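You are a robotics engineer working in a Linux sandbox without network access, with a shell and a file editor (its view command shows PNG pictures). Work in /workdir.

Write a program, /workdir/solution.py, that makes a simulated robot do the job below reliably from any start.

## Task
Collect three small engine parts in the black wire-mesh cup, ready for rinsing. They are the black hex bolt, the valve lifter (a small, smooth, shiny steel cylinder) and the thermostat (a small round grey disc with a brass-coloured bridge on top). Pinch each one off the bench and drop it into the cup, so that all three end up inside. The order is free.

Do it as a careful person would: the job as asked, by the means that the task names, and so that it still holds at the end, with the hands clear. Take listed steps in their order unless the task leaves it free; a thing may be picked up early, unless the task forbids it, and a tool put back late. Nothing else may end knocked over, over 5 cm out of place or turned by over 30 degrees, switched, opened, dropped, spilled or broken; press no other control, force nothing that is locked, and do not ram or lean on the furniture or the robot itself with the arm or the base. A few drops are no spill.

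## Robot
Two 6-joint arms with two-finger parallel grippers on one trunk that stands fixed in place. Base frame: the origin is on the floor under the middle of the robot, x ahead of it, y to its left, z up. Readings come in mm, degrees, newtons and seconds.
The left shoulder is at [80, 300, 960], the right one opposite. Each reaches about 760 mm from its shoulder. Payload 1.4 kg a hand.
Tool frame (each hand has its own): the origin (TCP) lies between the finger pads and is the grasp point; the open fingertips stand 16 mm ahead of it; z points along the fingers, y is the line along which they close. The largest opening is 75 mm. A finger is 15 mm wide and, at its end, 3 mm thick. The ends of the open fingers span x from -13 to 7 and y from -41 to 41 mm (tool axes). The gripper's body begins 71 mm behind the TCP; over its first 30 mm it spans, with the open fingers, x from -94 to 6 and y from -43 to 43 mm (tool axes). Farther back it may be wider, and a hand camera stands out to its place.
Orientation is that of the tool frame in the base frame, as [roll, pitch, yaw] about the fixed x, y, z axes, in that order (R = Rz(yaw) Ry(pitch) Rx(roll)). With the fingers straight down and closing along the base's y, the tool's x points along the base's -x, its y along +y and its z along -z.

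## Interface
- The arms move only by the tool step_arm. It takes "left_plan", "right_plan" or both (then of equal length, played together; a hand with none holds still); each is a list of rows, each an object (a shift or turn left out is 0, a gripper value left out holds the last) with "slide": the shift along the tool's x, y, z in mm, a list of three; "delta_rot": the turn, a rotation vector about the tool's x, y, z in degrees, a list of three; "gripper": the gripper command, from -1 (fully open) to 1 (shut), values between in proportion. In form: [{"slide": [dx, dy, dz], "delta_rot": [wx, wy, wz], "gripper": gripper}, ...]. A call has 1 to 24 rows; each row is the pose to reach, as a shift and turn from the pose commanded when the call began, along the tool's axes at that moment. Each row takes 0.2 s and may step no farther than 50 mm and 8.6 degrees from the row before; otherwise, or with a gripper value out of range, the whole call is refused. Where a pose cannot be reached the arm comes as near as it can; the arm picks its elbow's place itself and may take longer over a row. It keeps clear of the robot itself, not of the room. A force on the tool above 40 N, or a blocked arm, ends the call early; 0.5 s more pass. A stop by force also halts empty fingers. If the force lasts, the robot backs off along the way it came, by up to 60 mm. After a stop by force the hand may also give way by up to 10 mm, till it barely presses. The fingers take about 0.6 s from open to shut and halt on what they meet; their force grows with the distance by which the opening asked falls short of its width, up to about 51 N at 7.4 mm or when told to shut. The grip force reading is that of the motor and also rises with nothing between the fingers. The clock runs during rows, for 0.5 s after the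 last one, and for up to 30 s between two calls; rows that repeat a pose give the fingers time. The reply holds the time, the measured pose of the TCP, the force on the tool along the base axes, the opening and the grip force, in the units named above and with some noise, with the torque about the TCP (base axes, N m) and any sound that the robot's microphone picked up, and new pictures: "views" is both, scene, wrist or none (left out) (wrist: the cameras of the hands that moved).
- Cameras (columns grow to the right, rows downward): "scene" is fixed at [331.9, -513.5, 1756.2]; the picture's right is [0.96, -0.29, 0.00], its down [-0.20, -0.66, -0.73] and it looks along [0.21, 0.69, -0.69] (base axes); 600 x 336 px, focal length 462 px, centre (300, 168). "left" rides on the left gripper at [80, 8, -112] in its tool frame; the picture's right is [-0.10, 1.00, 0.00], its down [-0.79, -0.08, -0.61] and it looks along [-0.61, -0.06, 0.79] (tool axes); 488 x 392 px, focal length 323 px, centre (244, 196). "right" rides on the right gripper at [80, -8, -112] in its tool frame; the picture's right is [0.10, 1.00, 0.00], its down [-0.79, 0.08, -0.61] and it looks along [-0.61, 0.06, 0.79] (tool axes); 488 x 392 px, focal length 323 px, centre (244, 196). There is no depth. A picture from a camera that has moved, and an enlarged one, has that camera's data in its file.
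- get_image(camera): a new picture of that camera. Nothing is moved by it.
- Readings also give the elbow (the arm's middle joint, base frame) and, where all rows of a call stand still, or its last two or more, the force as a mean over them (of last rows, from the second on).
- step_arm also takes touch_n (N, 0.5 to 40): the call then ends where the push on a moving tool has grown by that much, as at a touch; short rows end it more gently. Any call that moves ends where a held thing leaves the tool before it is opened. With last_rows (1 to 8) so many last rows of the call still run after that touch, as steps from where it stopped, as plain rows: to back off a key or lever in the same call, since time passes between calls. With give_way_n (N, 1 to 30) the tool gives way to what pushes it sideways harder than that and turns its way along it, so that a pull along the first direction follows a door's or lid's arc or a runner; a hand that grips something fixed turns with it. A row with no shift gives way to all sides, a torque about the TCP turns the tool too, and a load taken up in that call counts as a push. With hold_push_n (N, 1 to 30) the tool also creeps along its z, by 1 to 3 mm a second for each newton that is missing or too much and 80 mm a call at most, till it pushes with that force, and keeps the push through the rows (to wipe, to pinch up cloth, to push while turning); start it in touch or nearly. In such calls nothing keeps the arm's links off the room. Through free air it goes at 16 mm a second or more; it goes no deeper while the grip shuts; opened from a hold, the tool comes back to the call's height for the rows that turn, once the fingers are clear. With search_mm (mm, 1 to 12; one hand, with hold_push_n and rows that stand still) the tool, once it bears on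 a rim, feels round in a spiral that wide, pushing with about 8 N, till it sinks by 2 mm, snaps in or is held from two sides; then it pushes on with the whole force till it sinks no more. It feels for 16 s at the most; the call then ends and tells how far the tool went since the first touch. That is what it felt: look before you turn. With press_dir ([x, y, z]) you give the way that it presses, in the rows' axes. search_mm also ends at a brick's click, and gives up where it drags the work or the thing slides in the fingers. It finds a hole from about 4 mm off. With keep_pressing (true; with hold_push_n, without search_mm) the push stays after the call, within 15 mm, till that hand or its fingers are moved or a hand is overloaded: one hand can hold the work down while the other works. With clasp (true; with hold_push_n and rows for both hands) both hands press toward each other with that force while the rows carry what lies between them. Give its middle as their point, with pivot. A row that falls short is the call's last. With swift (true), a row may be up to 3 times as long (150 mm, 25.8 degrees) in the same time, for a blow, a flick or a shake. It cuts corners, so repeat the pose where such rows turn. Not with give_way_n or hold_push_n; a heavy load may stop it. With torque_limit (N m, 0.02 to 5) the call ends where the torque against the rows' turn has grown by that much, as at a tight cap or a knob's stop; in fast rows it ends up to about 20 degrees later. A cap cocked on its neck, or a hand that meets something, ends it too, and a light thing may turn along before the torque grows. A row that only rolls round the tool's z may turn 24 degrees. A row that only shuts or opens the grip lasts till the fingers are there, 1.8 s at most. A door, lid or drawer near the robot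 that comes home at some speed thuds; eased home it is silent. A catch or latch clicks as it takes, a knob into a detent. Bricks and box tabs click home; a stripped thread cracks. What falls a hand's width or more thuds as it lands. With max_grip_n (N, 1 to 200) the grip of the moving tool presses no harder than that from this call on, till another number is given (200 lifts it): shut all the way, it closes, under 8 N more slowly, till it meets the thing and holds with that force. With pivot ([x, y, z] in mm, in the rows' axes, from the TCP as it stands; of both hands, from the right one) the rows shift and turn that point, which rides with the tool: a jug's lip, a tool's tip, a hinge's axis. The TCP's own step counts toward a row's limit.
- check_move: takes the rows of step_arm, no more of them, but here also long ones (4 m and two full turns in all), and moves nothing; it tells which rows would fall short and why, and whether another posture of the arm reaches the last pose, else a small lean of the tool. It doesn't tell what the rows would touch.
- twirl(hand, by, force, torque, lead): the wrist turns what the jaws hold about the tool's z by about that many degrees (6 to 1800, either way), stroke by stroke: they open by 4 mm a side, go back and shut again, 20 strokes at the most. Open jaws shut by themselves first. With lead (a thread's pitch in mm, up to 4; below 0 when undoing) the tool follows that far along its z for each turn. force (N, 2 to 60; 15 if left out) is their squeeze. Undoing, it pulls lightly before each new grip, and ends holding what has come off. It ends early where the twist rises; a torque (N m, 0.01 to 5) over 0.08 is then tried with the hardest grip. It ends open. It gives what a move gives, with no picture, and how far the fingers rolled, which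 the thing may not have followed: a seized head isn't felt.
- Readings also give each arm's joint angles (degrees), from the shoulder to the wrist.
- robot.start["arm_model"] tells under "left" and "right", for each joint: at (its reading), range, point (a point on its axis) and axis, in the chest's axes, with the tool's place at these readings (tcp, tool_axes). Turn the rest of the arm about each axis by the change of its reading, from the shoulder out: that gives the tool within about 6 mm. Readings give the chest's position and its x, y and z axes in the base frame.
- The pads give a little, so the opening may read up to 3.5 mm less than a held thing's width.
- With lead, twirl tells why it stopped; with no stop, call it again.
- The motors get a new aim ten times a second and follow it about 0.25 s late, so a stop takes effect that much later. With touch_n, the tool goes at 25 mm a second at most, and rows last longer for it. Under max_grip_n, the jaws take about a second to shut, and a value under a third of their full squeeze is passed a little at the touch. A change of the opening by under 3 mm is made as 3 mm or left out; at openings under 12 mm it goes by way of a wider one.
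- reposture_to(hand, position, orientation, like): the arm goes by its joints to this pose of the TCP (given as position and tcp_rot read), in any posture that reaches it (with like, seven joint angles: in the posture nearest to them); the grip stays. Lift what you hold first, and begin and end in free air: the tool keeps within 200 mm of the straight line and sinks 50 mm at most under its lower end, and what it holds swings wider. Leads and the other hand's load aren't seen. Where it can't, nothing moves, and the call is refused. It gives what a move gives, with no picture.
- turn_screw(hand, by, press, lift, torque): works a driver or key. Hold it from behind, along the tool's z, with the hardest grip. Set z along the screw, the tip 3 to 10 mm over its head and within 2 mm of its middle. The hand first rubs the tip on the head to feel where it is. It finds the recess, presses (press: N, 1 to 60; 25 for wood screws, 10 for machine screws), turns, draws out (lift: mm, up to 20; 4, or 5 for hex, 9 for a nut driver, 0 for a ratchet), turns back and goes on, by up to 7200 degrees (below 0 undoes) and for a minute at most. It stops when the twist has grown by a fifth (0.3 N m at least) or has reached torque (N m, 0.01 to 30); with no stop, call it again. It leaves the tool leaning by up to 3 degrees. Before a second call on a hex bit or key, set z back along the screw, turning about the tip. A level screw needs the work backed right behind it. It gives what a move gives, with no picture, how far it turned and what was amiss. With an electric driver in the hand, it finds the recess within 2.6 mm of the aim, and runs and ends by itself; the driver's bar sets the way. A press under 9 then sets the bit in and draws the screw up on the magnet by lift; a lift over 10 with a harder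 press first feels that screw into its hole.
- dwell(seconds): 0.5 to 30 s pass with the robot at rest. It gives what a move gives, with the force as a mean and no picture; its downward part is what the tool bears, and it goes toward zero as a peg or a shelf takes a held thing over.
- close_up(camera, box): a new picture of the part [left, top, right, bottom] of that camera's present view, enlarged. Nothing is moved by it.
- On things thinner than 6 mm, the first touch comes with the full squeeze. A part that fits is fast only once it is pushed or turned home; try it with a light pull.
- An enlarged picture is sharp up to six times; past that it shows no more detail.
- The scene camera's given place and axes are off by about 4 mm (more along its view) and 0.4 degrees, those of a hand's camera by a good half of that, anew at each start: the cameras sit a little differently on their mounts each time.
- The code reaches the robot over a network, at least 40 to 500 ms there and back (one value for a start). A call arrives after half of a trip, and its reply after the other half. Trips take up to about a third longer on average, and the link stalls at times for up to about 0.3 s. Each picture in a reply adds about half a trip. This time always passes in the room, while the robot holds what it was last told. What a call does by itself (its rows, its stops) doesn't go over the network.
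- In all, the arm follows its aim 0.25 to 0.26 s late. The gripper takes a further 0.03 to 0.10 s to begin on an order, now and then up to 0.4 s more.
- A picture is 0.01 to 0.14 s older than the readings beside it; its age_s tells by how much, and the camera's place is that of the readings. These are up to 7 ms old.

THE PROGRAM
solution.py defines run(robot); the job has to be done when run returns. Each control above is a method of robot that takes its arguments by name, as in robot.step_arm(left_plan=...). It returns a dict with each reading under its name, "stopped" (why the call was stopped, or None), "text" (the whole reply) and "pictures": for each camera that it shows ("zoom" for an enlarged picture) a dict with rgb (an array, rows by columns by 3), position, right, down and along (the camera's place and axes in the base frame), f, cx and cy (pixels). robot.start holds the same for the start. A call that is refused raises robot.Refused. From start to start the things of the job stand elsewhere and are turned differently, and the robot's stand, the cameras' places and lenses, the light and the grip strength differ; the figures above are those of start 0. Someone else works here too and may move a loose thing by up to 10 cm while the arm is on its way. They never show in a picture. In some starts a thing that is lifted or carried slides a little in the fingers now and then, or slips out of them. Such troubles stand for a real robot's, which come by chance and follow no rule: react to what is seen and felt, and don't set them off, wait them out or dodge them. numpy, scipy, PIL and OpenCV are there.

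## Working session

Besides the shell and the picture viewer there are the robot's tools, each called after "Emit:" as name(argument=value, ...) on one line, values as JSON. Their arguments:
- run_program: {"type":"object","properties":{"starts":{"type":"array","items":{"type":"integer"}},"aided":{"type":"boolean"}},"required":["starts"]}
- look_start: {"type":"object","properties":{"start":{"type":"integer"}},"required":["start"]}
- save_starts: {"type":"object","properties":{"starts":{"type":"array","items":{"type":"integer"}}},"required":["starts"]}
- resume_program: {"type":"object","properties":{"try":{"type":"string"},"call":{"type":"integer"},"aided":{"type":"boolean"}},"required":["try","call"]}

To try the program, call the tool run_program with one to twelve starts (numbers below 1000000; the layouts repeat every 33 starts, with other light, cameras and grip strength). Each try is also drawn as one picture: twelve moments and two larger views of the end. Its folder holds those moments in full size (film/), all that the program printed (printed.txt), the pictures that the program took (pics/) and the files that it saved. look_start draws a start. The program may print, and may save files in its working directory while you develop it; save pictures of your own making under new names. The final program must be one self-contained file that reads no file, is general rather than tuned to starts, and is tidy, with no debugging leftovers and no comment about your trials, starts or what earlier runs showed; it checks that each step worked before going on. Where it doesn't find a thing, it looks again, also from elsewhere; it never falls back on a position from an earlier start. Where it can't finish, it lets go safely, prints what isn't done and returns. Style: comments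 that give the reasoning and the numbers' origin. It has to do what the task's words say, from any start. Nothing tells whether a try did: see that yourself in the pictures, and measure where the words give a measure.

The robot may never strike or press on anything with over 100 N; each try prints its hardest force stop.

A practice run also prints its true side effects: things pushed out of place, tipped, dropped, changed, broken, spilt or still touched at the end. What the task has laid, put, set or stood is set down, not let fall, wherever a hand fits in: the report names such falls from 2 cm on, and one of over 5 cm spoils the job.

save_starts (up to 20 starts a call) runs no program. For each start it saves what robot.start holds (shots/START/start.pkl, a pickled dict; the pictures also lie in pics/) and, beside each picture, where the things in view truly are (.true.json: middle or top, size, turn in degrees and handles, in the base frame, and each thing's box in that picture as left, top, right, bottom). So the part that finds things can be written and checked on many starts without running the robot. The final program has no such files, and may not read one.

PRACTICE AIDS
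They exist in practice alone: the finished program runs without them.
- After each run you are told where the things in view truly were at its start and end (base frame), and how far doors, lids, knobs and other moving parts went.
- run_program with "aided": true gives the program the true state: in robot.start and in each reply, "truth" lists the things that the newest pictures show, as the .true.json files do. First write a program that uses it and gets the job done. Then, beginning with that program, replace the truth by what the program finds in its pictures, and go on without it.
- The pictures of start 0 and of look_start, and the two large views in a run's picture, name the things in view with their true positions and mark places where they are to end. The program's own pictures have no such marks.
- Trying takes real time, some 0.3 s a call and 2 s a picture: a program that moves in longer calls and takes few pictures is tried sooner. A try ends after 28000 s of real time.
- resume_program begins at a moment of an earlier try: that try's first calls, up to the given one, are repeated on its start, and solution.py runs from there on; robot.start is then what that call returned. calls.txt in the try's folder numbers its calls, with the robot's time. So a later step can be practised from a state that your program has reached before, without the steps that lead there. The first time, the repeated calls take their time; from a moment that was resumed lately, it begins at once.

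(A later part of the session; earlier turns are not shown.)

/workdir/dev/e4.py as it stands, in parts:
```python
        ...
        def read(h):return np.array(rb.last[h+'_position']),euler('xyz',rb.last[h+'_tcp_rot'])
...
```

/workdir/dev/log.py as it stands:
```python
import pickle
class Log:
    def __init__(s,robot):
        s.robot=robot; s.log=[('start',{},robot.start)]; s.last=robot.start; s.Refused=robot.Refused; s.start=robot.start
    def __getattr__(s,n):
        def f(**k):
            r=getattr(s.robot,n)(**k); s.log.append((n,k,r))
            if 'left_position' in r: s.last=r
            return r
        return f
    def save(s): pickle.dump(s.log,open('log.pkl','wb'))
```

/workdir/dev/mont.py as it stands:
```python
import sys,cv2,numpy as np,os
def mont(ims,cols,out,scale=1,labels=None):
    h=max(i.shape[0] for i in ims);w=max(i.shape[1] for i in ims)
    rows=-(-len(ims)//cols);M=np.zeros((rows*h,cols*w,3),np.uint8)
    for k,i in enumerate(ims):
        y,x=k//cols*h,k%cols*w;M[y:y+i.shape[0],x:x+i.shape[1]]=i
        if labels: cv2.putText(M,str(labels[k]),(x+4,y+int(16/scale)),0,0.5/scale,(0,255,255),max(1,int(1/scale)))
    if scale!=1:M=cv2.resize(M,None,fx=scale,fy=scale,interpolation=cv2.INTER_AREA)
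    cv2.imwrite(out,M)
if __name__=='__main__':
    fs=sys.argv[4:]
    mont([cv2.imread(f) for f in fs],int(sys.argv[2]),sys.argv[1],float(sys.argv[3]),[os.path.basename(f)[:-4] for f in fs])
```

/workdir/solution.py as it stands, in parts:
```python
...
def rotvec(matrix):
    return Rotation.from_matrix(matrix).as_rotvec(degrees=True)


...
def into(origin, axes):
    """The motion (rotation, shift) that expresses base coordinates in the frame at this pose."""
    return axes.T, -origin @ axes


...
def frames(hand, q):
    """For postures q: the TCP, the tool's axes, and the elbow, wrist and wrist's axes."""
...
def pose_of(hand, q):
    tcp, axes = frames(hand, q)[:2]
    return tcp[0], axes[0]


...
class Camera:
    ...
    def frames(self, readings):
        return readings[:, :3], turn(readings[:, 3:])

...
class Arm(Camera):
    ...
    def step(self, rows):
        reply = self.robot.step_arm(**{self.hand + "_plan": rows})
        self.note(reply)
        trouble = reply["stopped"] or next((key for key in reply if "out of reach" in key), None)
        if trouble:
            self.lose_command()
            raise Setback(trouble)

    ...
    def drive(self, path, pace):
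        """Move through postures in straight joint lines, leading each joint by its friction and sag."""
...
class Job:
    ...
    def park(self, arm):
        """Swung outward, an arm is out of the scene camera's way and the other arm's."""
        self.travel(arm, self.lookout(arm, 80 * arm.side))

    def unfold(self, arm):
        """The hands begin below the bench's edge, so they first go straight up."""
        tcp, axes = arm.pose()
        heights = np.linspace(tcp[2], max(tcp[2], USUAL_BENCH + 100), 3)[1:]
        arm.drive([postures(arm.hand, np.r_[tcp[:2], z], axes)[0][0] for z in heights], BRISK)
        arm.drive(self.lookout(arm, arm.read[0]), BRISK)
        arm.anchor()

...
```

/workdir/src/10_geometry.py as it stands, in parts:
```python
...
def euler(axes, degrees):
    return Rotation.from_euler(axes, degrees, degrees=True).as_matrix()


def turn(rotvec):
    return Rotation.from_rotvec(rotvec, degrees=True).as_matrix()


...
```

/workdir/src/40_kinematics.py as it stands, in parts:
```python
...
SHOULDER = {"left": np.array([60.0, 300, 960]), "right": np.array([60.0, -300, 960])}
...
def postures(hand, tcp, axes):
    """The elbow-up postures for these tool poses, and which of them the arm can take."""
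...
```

```bash
cd /workdir && cut -c1-170 runs/007_start0/trace.txt | head -110; tail -8 runs/007_start0/trace.txt
```

```text
  1.4 #1     drive l 2 to [ 392.  299. 1000.] L1 off [ 0.5 -0.2 -0.9] dq [ 0.   0.2 -0.1 -0.  -0.1  0.1] w 75.0
  3.1 #2     drive l 1 to [ 390.  299. 1125.] L29 off [-0.8  0.8  2.9] dq [ 0.1 -0.4 -0.1 -0.1  0.1 -0.1] w 75.0
  5.3 #4     drive r 2 to [ 397. -300. 1000.] L0 off [-1.1  0.1 -1.6] dq [-0.  -0.1  0.6 -0.3 -0.   0.1] w 75.0
  7.0 #5     drive r 1 to [ 390. -301. 1125.] L29 off [ 0.7 -0.9  2.8] dq [ 0.   0.4 -1.1  0.5 -0.3  0. ] w 75.0
  7.8 #6 SURVEY
 11.6 #7     drive l 1 to [ 117.  625. 1125.] L29 off [-0.5 -0.5 -3. ] dq [-0.2  0.6 -0.2  0.6  0.6 -0.3] w 75.0
 15.4 #8     drive r 1 to [ 117. -625. 1125.] L29 off [0.5 2.4 1.7] dq [-0.1 -1.   0.9 -0.6  0.5  0.1] w 75.0
 15.4 #18 look 1 scene  gone [] lvl 900.0 err [0. 0. 0. 0. 0. 0.]
 15.4 #18   seek cup FOUND [782.4 211.7 951. ] 0 0.83@782,211/0 0.39@493,761/0 0.36@829,280/0 cpu 2
 15.4 #18   seek head FOUND [692.1 378.8 996.5] 0 0.84@692,378/0 0.54@691,490/0 0.51@691,489/0 cpu 5
 15.4 #18   seek pump FOUND [722.6  29.3 945.6] 0 0.66@722,29/0 0.37@1014,27/0 0.28@718,340/0 cpu 10
 15.4 #18   seek gear FOUND [522.6 338.3 913.9] 0 0.70@522,338/0 0.25@786,227/0 0.24@1043,412/0 cpu 11
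 15.4 #18   seek thermostat FOUND [523.4 -37.3 917.8] 0 0.72@523,-37/0 0.42@512,554/0 0.32@527,344/0 cpu 13
 15.4 #18   seek bolt FOUND [527.7 124.5 906.4] 93.5 0.87@527,124/93 0.47@744,-53/93 0.46@662,48/93 cpu 17
 15.4 #18   seek lifter FOUND [631.7 163.6 923.7] 0 0.64@631,163/0 0.34@830,229/0 0.32@644,16/0 cpu 18
 37.5 #19     drive l 1 to [ 388.  264. 1125.] L29 off [-1.3 -1.3 -0.3] dq [ 0.3 -0.7  1.  -0.7 -1.4  1. ] w 75.0
 37.5 #24 look 2 left cup 0.92 gear 0.56 ther 0.69 bolt 0.83 lift 0.70 gone [] lvl 902.3 err [-0.2 -1.1 -0.5 -1.1  0.   1. ]
 40.2 #25     drive l 1 to [ 346.  135. 1125.] L29 off [ 1.5 -0.4  0. ] dq [-0.3  0.7 -0.9  0.5  0.9 -0.7] w 75.0
 40.2 #30 look 3 left cup 0.86 pump 0.65 ther 0.63 bolt 0.75 lift 0.71 gone [] lvl 902.9 err [-0.2 -0.5 -0.5 -2.1 -0.1  0.9]
 46.0 #31     drive l 1 to [ 117.  625. 1125.] L29 off [-1.2 -6.9  1.9] dq [ 0.1 -1.7  1.4 -0.1 -0.1 -0.1] w 75.0
 50.8 #32     drive r 1 to [ 361. -165. 1125.] L29 off [ 3.8  1.  -5.4] dq [-0.1  1.5 -0.6  0.3 -0.1 -0. ] w 75.0
 50.8 #37 look 4 right cup 0.34 pump 0.60 gear 0.75 ther 0.65 bolt 0.89 gone [] lvl 901.9 err [-0.4 -0.1 -0.3 -0.9  0.1  4.9]
 53.8 #38     drive r 1 to [ 280.  -54. 1125.] L29 off [-3.7 -3.3  0.9] dq [ 0.2 -0.9  0.7  0.2 -0.2 -0.2] w 75.0
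 53.8 #43 look 5 right head 0.85 pump 0.54 gear 0.74 ther 0.49 bolt 0.88 gone [] lvl 900.5 err [-0.4 -0.  -0.2 -0.5  0.4  5.3]
 60.9 #45     drive r 1 to [ 117. -625. 1125.] L29 off [-1.5 -5.   2.2] dq [-0.2  0.5 -0.9 -0.4 -0.2 -0.4] w 75.0
 60.9 #45 PICK left lifter False
 69.1 #47     drive l 3 to [600. 177. 993.] L36 off [ 6.9 -1.8 -0.5] dq [-0.   1.3 -1.7 -0.5  0.   0.1] w 75.0
 70.0 #48     drive l 1 to [600. 177. 993.] L36 off [ -2.    0.4 -11. ] dq [-0.   1.2 -0.2  0.8  0.1 -0. ] w 75.0
 71.0 #49     drive l 1 to [600. 177. 993.] L36 off [-0.7  0.7  0.9] dq [ 0.1 -0.6  1.  -0.6  0.  -0.1] w 75.0
 71.0 #50 look 6 left cup 0.79 pump 0.28 lift 0.67 gone ['pump'] lvl 899.7 err [-0.   0.8 -1.  -2.7 -0.5  1.6]
 71.0 #50   confirmed lifter [651.4 158.4 924.4]
 72.3 #51   grip 75.0 -> 75.0 [605.6 177.7 984.8] 
 73.2 #52     drive l 1 to [607. 172. 992.] L38 off [-0.6 -0.2  0.3] dq [ 0.   0.2 -0.5  0.5 -0.2 -0. ] w 75.0
 74.8 #53     drive l 1 to [631. 165. 960.] L38 off [0.5 1.3 7.1] dq [ 0.2 -0.7  0.1 -0.1 -0.1  0.1] w 75.0
 75.8 #54     drive l 1 to [631. 165. 960.] L38 off [ 3.2 -0.3  1.1] dq [-0.   0.3 -0.4 -0.5  0.3  0.1] w 75.0
 75.8 #55 look 7 left cup 0.74 pump 0.58 lift 0.75 gone [] lvl 898.9 err [ 0.1  1.4 -1.5 -2.6 -0.7  1.9]
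 75.8 #55   confirmed lifter [650.8 158.  923. ]
 77.2 #56     drive l 1 to [641. 161. 945.] L38 off [-1.  -0.7 -0.1] dq [-0.1 -0.6  1.2 -0.6  0.1 -0.2] w 75.0
 78.1 #57     drive l 1 to [651. 158. 931.] L38 off [-2.2  0.2 -2.2] dq [-0.1  0.1  0.1  0.5  0.2  0.1] w 75.0
 79.3 #58     drive l 1 to [651. 158. 931.] L38 off [ 2.7 -2.7 -0.2] dq [-0.1  1.  -1.6  0.2 -0.3 -0.2] w 75.0
 80.2 #59     drive l 1 to [651. 158. 931.] L38 off [-2.2  0.2 -5.5] dq [ 0.  -0.1  1.2 -0.3 -0.1 -0.1] w 75.0
 81.6 #60   grip 0 -> 19.9 [646.9 159.6 926.1] 
 84.0 #61     drive l 2 to [ 606.  172. 1000.] L39 off [-1.5  0.9 -3.6] dq [ 0.2  0.5 -0.5  0.9 -0.4  0. ] w 19.9
 84.0 #61 DROP
 85.5 #62     drive l 1 to [ 600.  151. 1049.] L44 off [0.5 0.7 2.8] dq [ 0.   0.1 -0.6  0.3  0.2 -0. ] w 19.9
 85.5 #63 look 8 left cup 0.88 pump 0.57 gone [] lvl 898.5 err [-0.1  1.2 -1.4 -2.4 -0.5  1.5]
 85.5 #63   confirmed cup [802.2 205.  947.3]
 87.9 #64     drive l 1 to [ 793.  206. 1071.] L86 off [-1.6 -1.2 -2.8] dq [-0.1 -0.4  0.8  0.4 -0.1  0.2] w 19.9
 89.1 #65     drive l 1 to [ 797.  206. 1039.] L84 off [1.3 0.3 2.6] dq [ 0.1  0.1  0.1 -1.  -0.2 -0.3] w 19.9
 89.1 #66 look 9 left cup 0.50 gone [] lvl 897.9 err [-0.2  1.9 -2.  -2.4 -0.2  1.6]
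 89.1 #66   confirmed cup [803.8 204.3 949.5]
 90.3 #67     drive l 1 to [ 799.  205. 1041.] L84 off [-1.1 -0.6 -1. ] dq [-0.1 -0.1 -0.1  0.8  0.1  0.2] w 19.9
 92.3 #68   grip 51 -> 50.9 [ 795.9  203.3 1038.9] thud
 93.9 #69     drive l 1 to [ 792.  204. 1070.] L85 off [2.  2.4 9.1] dq [ 0.2 -0.2  0.2 -2.   0.   0.1] w 50.9
 96.5 #70     drive l 3 to [ 589.  269. 1008.] L62 off [ 2.7 -0.6  2.9] dq [-0.2  0.1 -0.3 -0.6  0.5 -0.2] w 50.9
 96.5 #71 look 10 left cup 0.71 head 0.78 pump 0.40 gone [] lvl 896.5 err [-0.3  0.6 -0.1 -3.3 -0.5  1.4]
 96.5 #71   seek lifter no   0.41@935,97/90 0.39@773,304/0 0.36@904,231/90 cpu 26
 96.5 #71 PICK left thermostat False
102.0 #72     drive l 1 to [506. -19. 979.] L32 off [-0.1  1.3  1.2] dq [ 0.2  0.  -0.4  0.5 -0.5  0.4] w 50.9
102.0 #73 look 11 left pump 0.59 ther 0.66 gone [] lvl 897.0 err [ 0.1  1.2 -0.9 -2.9 -1.   1.4]
102.0 #73   confirmed thermostat [538.5 -46.  918. ]
103.5 #74   grip 75.0 -> 74.9 [507.3 -16.4 979.3] 
104.4 #75     drive l 1 to [505. -21. 980.] L34 off [-1.2 -0.6 -3.9] dq [-0.1 -0.1  0.9 -0.6  0.1 -0.3] w 74.9
105.5 #76     drive l 1 to [505. -21. 980.] L34 off [0.1 1.3 4.5] dq [ 0.2 -0.4 -0.3  0.3 -0.2  0.1] w 74.9
106.6 #77     drive l 1 to [505. -21. 980.] L34 off [-0.  -1.1 -1.5] dq [-0.1 -0.1  0.5 -0.6  0.1  0.1] w 74.9
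107.9 #78     drive l 1 to [523. -35. 947.] L34 off [-0.6  0.3  0.6] dq [-0.  -0.1 -0.1  0.2  0.1 -0.1] w 74.9
107.9 #79 look 12 left ther 0.74 gone [] lvl 897.2 err [-0.1  1.2 -0.8 -3.2 -0.8  1.3]
107.9 #79   confirmed thermostat [540.  -45.4 917.8]
109.1 #80     drive l 1 to [532. -40. 932.] L34 off [ 0.3 -0.1 -0.5] dq [-0.1  0.2 -0.3  0.1  0.3 -0.1] w 74.9
110.1 #81     drive l 1 to [540. -45. 918.] L34 off [ 1.7 -1.   1.6] dq [ 0.   0.2 -0.6 -0.1 -0.1  0.1] w 74.9
111.1 #82     drive l 1 to [540. -45. 918.] L34 off [-0.5  0.  -1.7] dq [ 0.1  0.2 -0.1  0.1 -0.5 -0.2] w 74.9
112.7 #83   grip 0 -> 51.3 [538.1 -43.5 917.7] 
115.1 #84     drive l 2 to [506. -21. 989.] L35 off [-0.9 -0.6 -9.2] dq [-0.3  1.3 -0.7  0.8  0.4  0.5] w 51.3
115.1 #84 DROP
117.2 #85     drive l 1 to [ 560.  124. 1047.] L44 off [0.2 0.7 0.9] dq [ 0.2  0.1 -0.4  0.4 -0.3 -0.6] w 51.3
117.2 #86 look 13 left cup 0.81 pump 0.65 gone [] lvl 898.3 err [-0.1  1.  -1.  -2.9 -0.7  1.4]
117.2 #86   confirmed cup [803.3 205.2 946.8]
120.1 #87     drive l 1 to [ 798.  206. 1067.] L86 off [-2.2  1.6  2.9] dq [-0.  -1.9  3.1 -1.3  0.6  0.1] w 51.3
121.1 #88     drive l 1 to [ 798.  206. 1067.] L86 off [ 0.1 -1.4  0.6] dq [-0.   0.5 -1.2  0.7 -0.4  0.3] w 51.3
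122.5 #89     drive l 1 to [ 802.  205. 1035.] L84 off [ 1.1  0.4 -1.6] dq [ 0.1  0.9 -1.5  0.6 -0.  -0.4] w 51.3
122.5 #90 look 14 left cup 0.62 gone [] lvl 897.2 err [-0.3  2.6 -2.8 -2.4 -0.2  1.5]
122.5 #90   confirmed cup [810.3 204.7 949.5]
123.7 #91     drive l 1 to [ 809.  205. 1038.] L88 off [  0.3  -1.1 -15.8] dq [-0.1  0.8  0.4  0.5 -0.1  0.3] w 51.3
124.7 #92     drive l 1 to [ 809.  205. 1038.] L88 off [-0.4 -0.1 12.3] dq [ 0.  -0.6 -0.3 -0.5 -0.1 -0.3] w 51.3
126.3 #93     drive l 1 to [ 809.  205. 1038.] L88 off [-1.2  0.6 -5.6] dq [ 0.  -0.5  1.3  0.2 -0.   0.1] w 51.3
127.4 #94   grip 75.0 -> 75.0 [ 807.7  205.4 1032.8] thud
129.0 #95     drive l 1 to [ 804.  206. 1065.] L90 off [-0.1  0.2  7.6] dq [ 0.  -0.4  0.1 -0.8  0.   0.2] w 75.0
131.3 #96     drive l 2 to [ 616.  229. 1007.] L56 off [ 7.3 -0.8 10.3] dq [-0.1  0.5 -1.9 -0.2  0.4 -0.4] w 75.0
131.3 #97 look 15 left cup 0.71 pump 0.57 gone [] lvl 897.9 err [-0.2  1.  -0.9 -3.  -0.8  1.2]
131.3 #97   seek thermostat no   0.52@765,202/146 0.41@704,104/146 0.35@779,205/52 cpu 36
131.3 #97 PICK left bolt False
143.6 #98     drive l 1 to [542. 171. 973.] L38 off [ 1.3 -1.3  1.9] dq [-0.2  0.1 -0.5 -0.1  0.1  0.1] w 75.0
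143.6 #99 look 16 left pump 0.69 bolt 0.78 gone [] lvl 900.0 err [ 0.1  0.9 -0.3 -3.7 -1.   1.1]
143.6 #99   confirmed bolt [540.3 116.6 909.2]
144.8 #100   grip 75.0 -> 75.0 [545.3 171.1 974. ] 
145.8 #101     drive l 1 to [536. 169. 977.] L38 off [-1.6  1.4 -4.3] dq [ 0.2 -0.4  1.7 -0.7 -0.1 -0. ] w 75.0
146.8 #102     drive l 1 to [536. 169. 977.] L38 off [ 4.2 -1.1  6. ] dq [-0.   0.2 -1.6  0.  -0.1  0.1] w 75.0
147.7 #103     drive l 1 to [536. 169. 977.] L38 off [-1.7  0.6 -2.8] dq [ 0.1  0.   0.6  0.1 -0.1  0.3] w 75.0
149.1 #104     drive l 1 to [538. 145. 946.] L38 off [ 3.  -0.9 -1.8] dq [ 0.   0.1  0.4 -1.2 -0.3 -0.3] w 75.0
149.1 #105 look 17 left bolt 0.78 gone [] lvl 899.9 err [-0.   1.1 -0.9 -3.2 -0.8  1.3]
149.1 #105   confirmed bolt [542.9 118.3 908.5]
150.3 #106     drive l 1 to [541. 136. 931.] L38 off [-1.   0.8 -0.3] dq [-0.1 -0.  -0.   0.3  0.5  0.2] w 75.0
151.3 #107     drive l 1 to [542. 125. 917.] L38 off [0.9 0.  1.4] dq [ 0.   0.1 -0.4  0.2  0.   0. ] w 75.0
152.7 #108   grip 0 -> 10.7 [543.7 124.2 917.8] 
155.0 #109     drive l 2 to [538. 171. 985.] L38 off [ 1.9  1.4 -1.1] dq [ 0.  -0.2  0.5 -0.7  0.5  0.2] w 10.7
155.0 #109 DROP
158.5 #110     drive l 1 to [ 600.  153. 1050.] L44 off [-2.  -0.6 -3. ] dq [ 0.1 -0.3  0.9 -0.1 -0.7 -0.1] w 10.7
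158.5 #111 look 18 left cup 0.80 pump 0.62 gone [] lvl 899.3 err [-0.   1.1 -0.9 -3.2 -0.8  1.3]
158.5 #111   confirmed cup [805.9 205.9 947.5]
161.6 #112     drive l 1 to [ 791.  208. 1081.] L106 off [ 1.7 -2.  -0.5] dq [-0.2  0.4 -1.3  1.5  0.6 -0.6] w 10.7
169.8 #119 look 20 left cup 0.68 head 0.84 pump 0.44 gone [] lvl 896.8 err [-0.1  0.6  0.3 -4.  -1.   1.2]
169.8 #119   seek bolt no   0.51@832,212/93 0.46@785,282/93 0.42@733,95/93 cpu 39
176.8 #120     drive l 1 to [ 117.  625. 1125.] L29 off [-3.7 -3.4  1.6] dq [ 0.3 -0.7  0.4  0.3  0.4  0.3] w 41.7
176.8 #130 look 21 scene cup 0.67 head 0.84 pump 0.65 gear 0.70 gone [] lvl 898.4 err [ 5.4 -1.4 -0.7 -0.2 -0.4 -0.7]
176.8 #130   seek lifter no   0.47@825,187/180 0.46@834,225/90 0.41@686,50/90 cpu 42
176.8 #130   seek bolt no   0.53@806,15/93 0.52@981,141/93 0.50@987,176/93 cpu 44
176.8 #130   seek thermostat no   0.44@873,275/146 0.43@810,180/52 0.40@781,200/146 cpu 51
176.8 #130 end cpu 51
```

View /workdir/runs/007_start0/film.png

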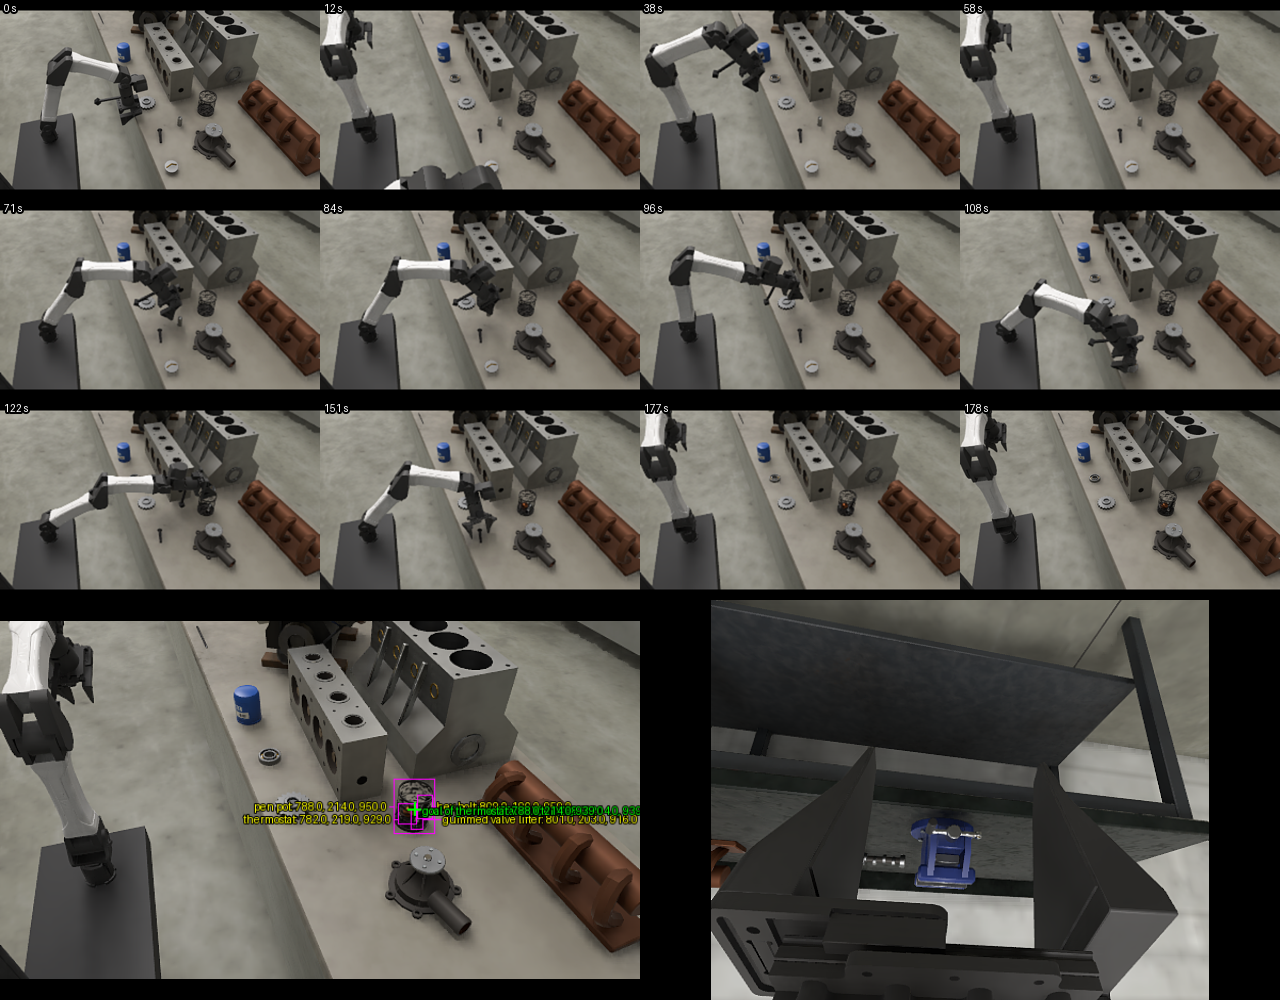

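```bash
cd /workdir && cat > dev/fr.py <<'E'
exec(open('dev/lib.py').read())
def moves(d):
    L=pickle.load(open(d+'/log.pkl','rb'));C={};out=[];last={}
    for i,(n,k,r) in enumerate(L):
        for h in SHOULDER:
            if h+'_joint angles' not in r:continue
            sd=np.sign(SHOULDER[h][1]);q=(np.delete(r[h+'_joint angles'],2)-[0,0,0,0,90,0])*[-sd,1,1,1,sd,-sd]
            if n=='reposture_to' and k['hand']==h:C[h]=np.array(k['position']),euler('xyz',k['orientation'])
            elif n=='step_arm' and h+'_plan' in k and h in C:
                p,R=C[h];c0=postures(h,p,R)[0][0];rows=k[h+'_plan'];P=[(p+R@w.get('slide',[0,0,0]),R@turn(w.get('delta_rot',[0,0,0]))) for w in rows];C[h]=P[-1]
                cs=np.array([postures(h,*x)[0][0] for x in P])
                if r['stopped'] or any('out of reach' in x for x in r):del C[h]
                else:out.append(dict(i=i,h=h,c0=c0,c1=cs[-1],cs=cs,q0=last[h],q1=q,w=r[h+'_grip_width'],grip='gripper' in rows[0],d=d))
            last[h]=q
    return out
if __name__=='__main__':
    M=moves(sys.argv[1])
    for m in M:
        if int(sys.argv[2])<=m['i']<=int(sys.argv[3]):
            print(m['i'],len(m['cs']),'w%2d'%m['w'],' | '.join('dc%6.1f dq%6.1f lag%5.2f'%((m['c1']-m['c0'])[j],(m['q1']-m['q0'])[j],(m['c1']-m['q1'])[j]) for j in(0,1,2,3)),m['q1'][1:3])
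E
python3 dev/fr.py runs/007_start0 45 108
```

```text
45 13 w75 dc -64.4 dq -64.3 lag-0.10 | dc   1.0 dq   1.3 lag 0.37 | dc  -0.8 dq  -1.5 lag-0.16 | dc  -0.7 dq  -0.4 lag-0.25 [ 4.4 67.4]
46 14 w75 dc -49.7 dq -49.6 lag 0.05 | dc  19.1 dq  19.4 lag 0.44 | dc -14.5 dq -14.7 lag-0.65 | dc -16.9 dq -16.2 lag-0.41 [22.2 55.3]
47 14 w75 dc -43.0 dq -42.8 lag-0.13 | dc  24.3 dq  24.0 lag 0.79 | dc -11.3 dq -11.9 lag-0.02 | dc  -8.3 dq  -8.6 lag-0.07 [46.2 43.4]
48 2 w75 dc   0.0 dq   0.0 lag-0.09 | dc  -2.5 dq  -0.1 lag-1.61 | dc   2.6 dq   1.5 lag 1.08 | dc   1.3 dq   1.3 lag-0.09 [46.1 44.9]
49 2 w75 dc   0.0 dq   0.1 lag-0.16 | dc  -1.2 dq  -1.8 lag-0.97 | dc   0.2 dq   1.2 lag 0.08 | dc  -1.6 dq  -1.4 lag-0.31 [44.3 46.1]
51 2 w75 dc   0.0 dq   0.0 lag-0.16 | dc   0.0 dq   0.1 lag-1.07 | dc   0.0 dq   0.0 lag 0.08 | dc   0.0 dq   0.0 lag-0.31 [44.4 46.1]
52 2 w75 dc  -0.5 dq  -0.5 lag-0.19 | dc  -1.1 dq  -0.9 lag-1.24 | dc   1.1 dq   0.6 lag 0.55 | dc  -1.7 dq  -1.2 lag-0.82 [43.5 46.7]
53 5 w75 dc  -0.3 dq  -0.1 lag-0.35 | dc   8.6 dq   6.6 lag 0.75 | dc  -6.6 dq  -5.6 lag-0.44 | dc  -1.9 dq  -2.0 lag-0.71 [50.1 41.1]
54 2 w75 dc  -0.2 dq  -0.2 lag-0.31 | dc   0.7 dq   1.0 lag 0.50 | dc  -0.1 dq  -0.5 lag-0.03 | dc   0.1 dq  -0.4 lag-0.19 [51.1 40.6]
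56 2 w75 dc  -0.2 dq  -0.3 lag-0.22 | dc   2.7 dq   2.1 lag 1.08 | dc  -2.2 dq  -1.0 lag-1.18 | dc  -0.1 dq  -0.7 lag 0.44 [53.2 39.6]
57 2 w75 dc  -0.0 dq  -0.1 lag-0.13 | dc   5.3 dq   5.4 lag 1.03 | dc  -7.0 dq  -6.9 lag-1.30 | dc   2.5 dq   2.2 lag 0.76 [58.6 32.7]
58 2 w75 dc   0.1 dq   0.0 lag-0.04 | dc  -0.1 dq   0.9 lag 0.08 | dc  -0.1 dq  -1.7 lag 0.29 | dc  -1.3 dq  -0.3 lag-0.21 [59.5 31. ]
59 2 w75 dc   0.1 dq   0.1 lag-0.04 | dc  -2.2 dq  -1.1 lag-1.02 | dc   2.5 dq   2.8 lag-0.03 | dc  -0.2 dq  -0.5 lag 0.11 [58.4 33.8]
60 2 w19 dc   0.0 dq   0.0 lag-0.04 | dc   0.0 dq  -0.4 lag-0.62 | dc   0.0 dq   0.5 lag-0.53 | dc   0.0 dq   0.2 lag-0.09 [58.  34.3]
61 9 w19 dc   0.8 dq   0.6 lag 0.11 | dc -16.6 dq -16.1 lag-1.15 | dc  14.3 dq  13.8 lag-0.02 | dc   1.1 dq   1.2 lag-0.19 [41.9 48.1]
62 2 w19 dc  -3.4 dq  -3.0 lag-0.25 | dc  -3.6 dq  -3.5 lag-1.22 | dc  -4.3 dq  -4.0 lag-0.27 | dc   0.9 dq   1.2 lag-0.50 [38.4 44.1]
64 8 w19 dc   8.6 dq   8.2 lag 0.20 | dc  24.1 dq  22.4 lag 0.43 | dc -12.2 dq -11.4 lag-1.03 | dc -53.8 dq -52.6 lag-1.70 [60.8 32.7]
65 3 w19 dc   0.1 dq   0.2 lag 0.10 | dc   2.9 dq   3.0 lag 0.34 | dc  -0.8 dq  -0.7 lag-1.08 | dc  -0.4 dq  -1.4 lag-0.69 [63.8 32. ]
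67 2 w19 dc  -0.0 dq  -0.1 lag 0.18 | dc   0.9 dq   0.8 lag 0.42 | dc  -3.2 dq  -3.3 lag-0.93 | dc   3.9 dq   3.9 lag-0.65 [64.6 28.7]
68 2 w50 dc   0.0 dq  -0.1 lag 0.28 | dc   0.0 dq   0.0 lag 0.42 | dc   0.0 dq  -0.5 lag-0.43 | dc   0.0 dq   1.4 lag-2.05 [64.6 28.2]
69 5 w50 dc   0.0 dq   0.2 lag 0.08 | dc  -3.7 dq  -2.7 lag-0.62 | dc  -0.0 dq   0.2 lag-0.63 | dc   0.0 dq  -2.0 lag-0.05 [61.9 28.4]
70 9 w50 dc   4.0 dq   3.8 lag 0.26 | dc -47.9 dq -47.8 lag-0.77 | dc  74.9 dq  73.7 lag 0.53 | dc  -1.8 dq  -1.6 lag-0.21 [ 14.1 102.1]
72 11 w50 dc -32.4 dq -31.8 lag-0.32 | dc  34.2 dq  33.0 lag 0.44 | dc -62.6 dq -62.1 lag 0.01 | dc  60.5 dq  60.2 lag 0.11 [47.1 40. ]
74 2 w74 dc   0.0 dq   0.0 lag-0.32 | dc   0.0 dq   0.0 lag 0.44 | dc   0.0 dq   0.0 lag 0.01 | dc   0.0 dq   0.0 lag 0.11 [47.1 40. ]
75 2 w74 dc  -0.9 dq  -1.0 lag-0.17 | dc  -5.2 dq  -4.0 lag-0.72 | dc   8.6 dq   8.6 lag-0.02 | dc  -6.8 dq  -6.6 lag-0.12 [43.1 48.6]
76 2 w74 dc   0.5 dq   0.3 lag 0.01 | dc   0.1 dq  -0.3 lag-0.35 | dc  -1.8 dq  -1.2 lag-0.66 | dc   1.4 dq   0.9 lag 0.35 [42.8 47.4]
77 2 w74 dc  -0.5 dq  -0.3 lag-0.19 | dc   1.6 dq   0.3 lag 0.97 | dc   1.2 dq   0.8 lag-0.29 | dc  -1.1 dq  -0.9 lag 0.12 [43.1 48.2]
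78 4 w74 dc   0.5 dq   0.1 lag 0.20 | dc   6.6 dq   6.5 lag 1.03 | dc  -5.3 dq  -4.5 lag-1.13 | dc  -2.0 dq  -1.8 lag-0.09 [49.6 43.7]
80 2 w74 dc   0.4 dq   0.3 lag 0.28 | dc   3.8 dq   4.0 lag 0.83 | dc  -3.6 dq  -3.9 lag-0.86 | dc  -0.1 dq   0.0 lag-0.23 [53.6 39.8]
81 2 w74 dc   0.1 dq   0.1 lag 0.26 | dc   3.7 dq   3.9 lag 0.62 | dc  -3.7 dq  -4.3 lag-0.25 | dc  -0.0 dq  -0.1 lag-0.18 [57.5 35.5]
82 2 w74 dc  -0.0 dq   0.1 lag 0.14 | dc  -1.5 dq   0.0 lag-0.84 | dc   1.5 dq   0.5 lag 0.76 | dc   0.1 dq   0.2 lag-0.32 [57.5 36. ]
83 2 w51 dc   0.0 dq   0.1 lag 0.04 | dc   0.0 dq  -0.9 lag 0.06 | dc   0.0 dq   1.3 lag-0.54 | dc   0.0 dq  -0.3 lag-0.02 [56.6 37.3]
84 9 w51 dc  -0.6 dq  -0.5 lag-0.02 | dc -14.1 dq -12.8 lag-1.25 | dc   9.7 dq   9.0 lag 0.17 | dc   3.8 dq   3.8 lag 0.03 [43.8 46.3]
85 6 w51 dc  16.9 dq  16.8 lag 0.11 | dc -15.5 dq -15.4 lag-1.36 | dc  14.8 dq  14.4 lag 0.58 | dc -10.5 dq  -9.3 lag-1.13 [28.4 60.7]
87 10 w51 dc  11.9 dq  11.9 lag 0.14 | dc  37.7 dq  34.6 lag 1.75 | dc -36.0 dq -32.0 lag-3.44 | dc -43.9 dq -45.2 lag 0.22 [63.  28.7]
88 2 w51 dc   0.0 dq   0.0 lag 0.17 | dc   1.9 dq   2.4 lag 1.22 | dc  -3.1 dq  -4.3 lag-2.26 | dc   2.1 dq   2.0 lag 0.36 [65.4 24.4]
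89 4 w51 dc   0.0 dq   0.1 lag 0.10 | dc   2.0 dq   2.9 lag 0.29 | dc   2.1 dq  -0.3 lag 0.13 | dc  -1.5 dq  -0.1 lag-0.99 [68.3 24.1]
91 2 w51 dc   0.2 dq   0.1 lag 0.17 | dc  -2.9 dq  -0.9 lag-1.76 | dc   4.9 dq   5.3 lag-0.30 | dc  -7.4 dq  -6.9 lag-1.44 [67.4 29.4]
92 2 w51 dc   0.1 dq   0.1 lag 0.14 | dc  -0.8 dq  -1.4 lag-1.16 | dc  -1.3 dq  -0.7 lag-0.92 | dc  -0.5 dq  -1.0 lag-0.90 [66.  28.7]
93 4 w51 dc  -0.0 dq   0.0 lag 0.12 | dc   1.8 dq   0.1 lag 0.57 | dc   1.2 dq   1.6 lag-1.34 | dc   1.3 dq   0.7 lag-0.25 [66.1 30.3]
94 2 w75 dc   0.0 dq   0.0 lag 0.12 | dc   0.0 dq   0.0 lag 0.57 | dc   0.0 dq   0.0 lag-1.34 | dc   0.0 dq   0.0 lag-0.25 [66.1 30.3]
95 5 w75 dc   0.0 dq   0.0 lag 0.12 | dc  -3.7 dq  -2.9 lag-0.27 | dc  -0.0 dq   0.1 lag-1.44 | dc   0.0 dq  -0.8 lag 0.55 [63.2 30.4]
96 8 w75 dc  -0.0 dq  -0.1 lag 0.19 | dc -40.2 dq -39.7 lag-0.78 | dc  55.1 dq  53.2 lag 0.51 | dc  19.7 dq  19.5 lag 0.73 [23.5 83.6]
98 15 w75 dc  -0.6 dq  -0.4 lag 0.02 | dc  28.4 dq  27.2 lag 0.41 | dc -50.1 dq -49.7 lag 0.14 | dc  69.2 dq  69.9 lag 0.00 [50.7 33.9]
100 2 w75 dc   0.0 dq   0.0 lag 0.02 | dc   0.0 dq   0.0 lag 0.41 | dc   0.0 dq   0.0 lag 0.14 | dc   0.0 dq  -0.1 lag 0.10 [50.7 33.9]
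101 2 w75 dc  -0.4 dq  -0.2 lag-0.16 | dc  -3.2 dq  -2.4 lag-0.44 | dc   3.7 dq   4.5 lag-0.67 | dc  -0.0 dq  -0.4 lag 0.50 [48.3 38.4]
102 2 w75 dc  -0.2 dq  -0.2 lag-0.13 | dc   1.6 dq   0.6 lag 0.60 | dc  -2.6 dq  -3.3 lag 0.02 | dc   0.0 dq   0.7 lag-0.20 [48.9 35.1]
103 2 w75 dc   0.0 dq   0.1 lag-0.21 | dc  -1.4 dq  -0.2 lag-0.64 | dc   2.5 dq   2.2 lag 0.32 | dc  -0.0 dq   0.1 lag-0.30 [48.7 37.3]
104 4 w75 dc  -2.9 dq  -2.9 lag-0.26 | dc  -1.9 dq  -1.8 lag-0.72 | dc  10.3 dq  10.7 lag-0.10 | dc -12.0 dq -12.4 lag 0.10 [46.9 48. ]
106 2 w75 dc  -0.9 dq  -1.0 lag-0.16 | dc   1.7 dq   0.4 lag 0.55 | dc   2.3 dq   2.3 lag-0.08 | dc  -3.1 dq  -2.8 lag-0.25 [47.3 50.3]
107 2 w75 dc  -1.1 dq  -1.1 lag-0.18 | dc   0.4 dq   0.5 lag 0.48 | dc   2.5 dq   2.1 lag 0.36 | dc  -4.1 dq  -3.9 lag-0.45 [47.8 52.4]
108 2 w10 dc   0.0 dq   0.0 lag-0.18 | dc   0.0 dq   0.0 lag 0.48 | dc   0.0 dq   0.3 lag 0.06 | dc   0.0 dq  -0.5 lag 0.05 [47.8 52.7]
```

```bash
cd /workdir && cat > dev/e5.py <<'E'
def run(robot):
    rb=Log(robot);job=Job(rb);arm=job.arms[0];job.unfold(arm);job.park(arm)
    base=np.array([95,42,45,45,0,0.]);arm.drive(base,40);rng=np.random.default_rng(int(arm.read[1]*10))
    prof=[[.5,1],[.1,.35,.65,.9,1],[.15,.45,.7,.85,.93,.97,1],np.linspace(0,1,11)[1:]]
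    for i in range(96):
        goal=base+rng.uniform(-1,1,6)*[1.5,4,5,4,3,3];s=np.array(prof[i%4])[:,None];q=arm.command+(goal-arm.command)*s
        R,t=into(*pose_of('left',arm.command))
        arm.step([{"slide":(R@p+t).tolist(),"delta_rot":rotvec(R@a).tolist()} for p,a in zip(*arm.frames(q))]);arm.command=goal
        if i<16:arm.step([{'slide':[0,0,0]}]*3)
    rb.save()
E
cat src/*.py dev/log.py dev/e5.py > solution.py
```

```text
(no output)
```

Emit:
run_program(starts=[0,1,4], aided=true)

```text
start 0: the program ran to its end; ended at 201 s after 117 calls; force stops 0; side effects: none; picture: runs/008_start0/film.png
truly, at the start (base frame, mm): hex bolt middle [531.0, 124.0, 911.0], turned -103.0 degrees; pen pot middle [787.0, 211.0, 950.0], turned -115.0 degrees; gummed valve lifter middle [636.0, 163.0, 925.0], turned -22.0 degrees; thermostat middle [525.0, -40.0, 912.0], turned 1.0 degrees; timing gear middle [527.0, 341.0, 913.0], turned -90.0 degrees; ball bearing middle [516.0, 548.0, 910.0], turned -88.0 degrees; twin-cam head middle [706.0, 559.0, 996.0], turned -90.0 degrees; water pump middle [722.0, -1.0, 948.0], turned -87.0 degrees
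truly, at the end (base frame, mm): hex bolt middle [531.0, 124.0, 911.0], turned -103.0 degrees; pen pot middle [787.0, 211.0, 950.0], turned -115.0 degrees; gummed valve lifter middle [636.0, 163.0, 925.0], turned -22.0 degrees; thermostat middle [525.0, -40.0, 912.0], turned 1.0 degrees

start 1: the program ran to its end; ended at 254 s after 117 calls; force stops 0; side effects: none; picture: runs/008_start1/film.png
truly, at the start (base frame, mm): hex bolt middle [594.0, -35.0, 910.0], turned -39.0 degrees; pen pot middle [556.0, 115.0, 949.0], turned 43.0 degrees; gummed valve lifter middle [521.0, 194.0, 924.0], turned 80.0 degrees; thermostat middle [581.0, -190.0, 910.0], turned 18.0 degrees; timing gear middle [571.0, 274.0, 912.0], turned -89.0 degrees; rocker arm middle [715.0, -357.0, 910.0], turned 4.0 degrees; water pump middle [726.0, -112.0, 946.0], turned -86.0 degrees; twin-cam head middle [746.0, 495.0, 995.0], turned -89.0 degrees
truly, at the end (base frame, mm): hex bolt middle [594.0, -35.0, 910.0], turned -39.0 degrees; pen pot middle [556.0, 115.0, 949.0], turned 43.0 degrees; gummed valve lifter middle [521.0, 194.0, 924.0], turned 80.0 degrees; thermostat middle [581.0, -190.0, 910.0], turned 18.0 degrees; rocker arm middle [715.0, -357.0, 910.0], turned 4.0 degrees; water pump middle [726.0, -112.0, 946.0], turned -86.0 degrees

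start 4: the program ran to its end; ended at 203 s after 117 calls; force stops 0; side effects: none; picture: runs/008_start4/film.png
truly, at the start (base frame, mm): hex bolt middle [600.0, 35.0, 915.0], turned 87.0 degrees; pen pot middle [713.0, 114.0, 954.0], turned 102.0 degrees; gummed valve lifter middle [573.0, 221.0, 929.0], turned 55.0 degrees; thermostat middle [619.0, -152.0, 915.0], turned -85.0 degrees; timing gear middle [537.0, 328.0, 917.0], turned -88.0 degrees; rocker arm middle [751.0, -334.0, 915.0], turned 6.0 degrees; twin-cam head middle [706.0, 554.0, 1000.0], turned -87.0 degrees; water pump middle [755.0, -89.0, 951.0], turned -85.0 degrees
truly, at the end (base frame, mm): hex bolt middle [600.0, 35.0, 915.0], turned 87.0 degrees; pen pot middle [713.0, 114.0, 954.0], turned 102.0 degrees; gummed valve lifter middle [573.0, 221.0, 929.0], turned 55.0 degrees; thermostat middle [619.0, -152.0, 915.0], turned -85.0 degrees; rocker arm middle [751.0, -334.0, 915.0], turned 6.0 degrees; water pump middle [755.0, -89.0, 951.0], turned -85.0 degrees
```

```bash
cd /workdir && python3 - <<'E'
__name__='x';exec(open('dev/fr.py').read())
np.set_printoptions(precision=2)
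for d in sorted(glob.glob('runs/008_*')):
    M=moves(d)[2:];print(d,'creep',np.array([m['q1']-m['q0'] for m in M if len(m['cs'])==3]).std(0))
    for n in(2,5,7,10):
        A=[m for m in M if len(m['cs'])==n];dq=np.array([m['q1']-m['q0'] for m in A]);lag=np.array([m['c1']-m['q1'] for m in A]);s=''
        for j in range(6):
            k=abs(dq[:,j])>.15;X=np.c_[np.sign(dq[k,j]),np.ones(k.sum())];c=np.linalg.lstsq(X,lag[k,j],rcond=None)[0];s+=' | %.2f %+.2f sd%.2f st%.1f'%(*c,(lag[k,j]-X@c).std(),abs(lag[~k,j]).max(initial=0))
        print('%2d'%n,s)
E
```

```text
runs/008_start0 creep [0.05 0.04 0.08 0.12 0.13 0.11]
 2  | 0.17 +0.04 sd0.10 st0.2 | 0.65 -0.23 sd0.33 st0.0 | 0.09 -0.08 sd0.50 st0.6 | 0.25 +0.03 sd0.34 st0.2 | 0.19 -0.08 sd0.14 st0.3 | 0.26 -0.02 sd0.22 st0.0
 5  | 0.14 +0.04 sd0.11 st0.2 | 0.68 -0.03 sd0.31 st0.9 | -0.01 -0.12 sd0.44 st0.0 | 0.20 -0.09 sd0.37 st0.6 | 0.22 +0.01 sd0.20 st0.0 | 0.25 -0.02 sd0.12 st0.2
 7  | 0.19 +0.02 sd0.06 st0.3 | 0.66 -0.14 sd0.35 st0.8 | 0.10 -0.21 sd0.31 st0.2 | 0.21 +0.14 sd0.28 st0.0 | 0.26 -0.02 sd0.13 st0.3 | 0.25 +0.04 sd0.12 st0.3
10  | 0.17 -0.01 sd0.09 st0.3 | 0.61 -0.19 sd0.41 st0.2 | 0.08 +0.00 sd0.45 st0.2 | 0.26 -0.05 sd0.39 st0.1 | 0.22 -0.01 sd0.19 st0.2 | 0.25 +0.00 sd0.12 st0.1
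runs/008_start1 creep [0.04 0.05 0.04 0.04 0.04 0.05]
 2  | 0.22 +0.02 sd0.08 st0.0 | 0.78 -0.28 sd0.33 st0.3 | 0.08 +0.11 sd0.52 st0.5 | 0.26 -0.11 sd0.36 st0.5 | 0.24 -0.09 sd0.11 st0.1 | 0.32 +0.03 sd0.15 st0.3
 5  | 0.14 -0.00 sd0.08 st0.2 | 0.73 -0.12 sd0.22 st0.6 | 0.05 -0.00 sd0.35 st0.0 | 0.38 -0.17 sd0.32 st0.0 | 0.27 -0.01 sd0.12 st0.2 | 0.30 +0.03 sd0.13 st0.0
 7  | 0.16 +0.01 sd0.07 st0.2 | 0.60 -0.09 sd0.38 st0.4 | -0.02 -0.14 sd0.32 st0.1 | 0.21 +0.06 sd0.35 st0.0 | 0.22 -0.00 sd0.16 st0.0 | 0.30 -0.02 sd0.13 st0.1
10  | 0.17 -0.01 sd0.08 st0.0 | 0.59 -0.06 sd0.30 st0.0 | 0.09 -0.16 sd0.40 st0.2 | 0.20 +0.02 sd0.33 st0.0 | 0.16 -0.06 sd0.17 st0.1 | 0.33 -0.04 sd0.13 st0.2
runs/008_start4 creep [0.02 0.03 0.02 0.08 0.02 0.03]
 2  | 0.18 -0.03 sd0.08 st0.3 | 0.64 -0.07 sd0.48 st1.1 | 0.22 +0.12 sd0.54 st0.0 | 0.21 -0.05 sd0.40 st0.6 | 0.28 -0.00 sd0.12 st0.2 | 0.28 -0.02 sd0.11 st0.3
 5  | 0.16 -0.01 sd0.06 st0.2 | 0.35 -0.25 sd0.60 st1.2 | -0.06 +0.13 sd0.48 st0.1 | 0.33 -0.14 sd0.43 st0.3 | 0.32 -0.02 sd0.12 st0.3 | 0.20 +0.05 sd0.15 st0.1
 7  | 0.19 -0.04 sd0.09 st0.1 | 0.48 -0.24 sd0.34 st0.0 | 0.10 +0.19 sd0.28 st0.0 | 0.17 -0.14 sd0.24 st0.0 | 0.35 +0.06 sd0.20 st0.2 | 0.24 +0.04 sd0.11 st0.1
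10  | 0.17 -0.01 sd0.08 st0.2 | 0.61 -0.25 sd0.47 st0.8 | 0.12 +0.21 sd0.59 st0.2 | 0.08 -0.08 sd0.41 st0.0 | 0.28 -0.01 sd0.18 st0.4 | 0.24 +0.06 sd0.13 st0.1
```

```bash
cd /workdir && python3 - <<'E'
__name__='x';exec(open('dev/fr.py').read())
np.set_printoptions(precision=2)
M=[m for d in sorted(glob.glob('runs/008_*')) for m in moves(d)[2:] if len(m['cs'])!=3]
dq=np.array([m['q1']-m['q0'] for m in M]);c=np.array([m['c1'] for m in M]);q=np.array([m['q1'] for m in M]);lag=c-q;N=np.array([len(m['cs']) for m in M])
P=lambda q:np.c_[np.einsum('ni,nij->nj',frames('left',q)[0]-SHOULDER['left'],euler('z',c[:,:1])),q[:,1:4].sum(1)]
Y=P(c)-P(q);dP=P(q)-P(q-dq);print('raw',Y.std(0))
for nm,X in(('sign',np.sign(dq)),('tanh',np.tanh(dq/.5)),('tanh+lin',np.c_[np.tanh(dq/.5),dq]),('+pos',np.c_[np.tanh(dq/.5),dq,q-q.mean(0)])):
    X=np.c_[X,np.ones(len(X))];co=np.linalg.lstsq(X,Y,rcond=None)[0];r=Y-X@co;print(nm,r.std(0),[r[N==n,2].std().round(1) for n in(2,5,7,10)])
X=np.c_[np.tanh(dq/.5),np.ones(len(dq))];co=np.linalg.lstsq(X,lag,rcond=None)[0];print(co.T);r=lag-X@co;print(r.std(0));print(np.corrcoef(r[:,1:4].T))
for j in(1,2,3):
    e=[-9,-4,-2,-1,-.3,.3,1,2,4,9];print(j,' '.join('%.2f/%.2f'%(lag[k,j].mean(),lag[k,j].std()) for a,b in zip(e,e[1:]) for k in [(dq[:,j]>a)&(dq[:,j]<=b)]))
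E
```

```text
raw [1.39 2.05 7.06 0.79]
sign [0.86 0.98 3.93 0.48] [np.float64(4.1), np.float64(4.1), np.float64(3.7), np.float64(3.7)]
tanh [0.79 0.9  3.49 0.43] [np.float64(3.4), np.float64(3.9), np.float64(3.1), np.float64(3.4)]
tanh+lin [0.76 0.86 3.35 0.41] [np.float64(3.5), np.float64(3.7), np.float64(3.0), np.float64(3.1)]
+pos [0.75 0.85 3.25 0.4 ] [np.float64(3.5), np.float64(3.6), np.float64(3.0), np.float64(2.9)]
[[ 0.2  -0.02 -0.01  0.01  0.01  0.    0.01]
 [ 0.01  0.7   0.14 -0.01 -0.03 -0.04 -0.16]
 [-0.04 -0.02  0.06 -0.07  0.02  0.02 -0.  ]
 [ 0.02 -0.01  0.12  0.26 -0.03 -0.   -0.04]
 [-0.    0.    0.02 -0.01  0.28 -0.01 -0.02]
 [ 0.01  0.02  0.01  0.01  0.    0.3   0.01]]
[0.09 0.37 0.45 0.35 0.16 0.14]
[[ 1.   -0.45  0.5 ]
 [-0.45  1.   -0.8 ]
 [ 0.5  -0.8   1.  ]]
1 -0.87/0.26 -0.94/0.29 -0.90/0.31 -0.56/0.50 -0.11/0.51 0.20/0.55 0.52/0.37 0.61/0.18 0.58/0.27
2 0.03/0.61 -0.14/0.38 -0.12/0.32 -0.01/0.42 -0.04/0.31 -0.05/0.58 0.00/0.36 0.17/0.47 0.08/0.47
3 -0.28/0.36 -0.33/0.40 -0.30/0.38 -0.22/0.34 0.11/0.32 0.03/0.33 0.02/0.35 0.27/0.34 0.32/0.32
```

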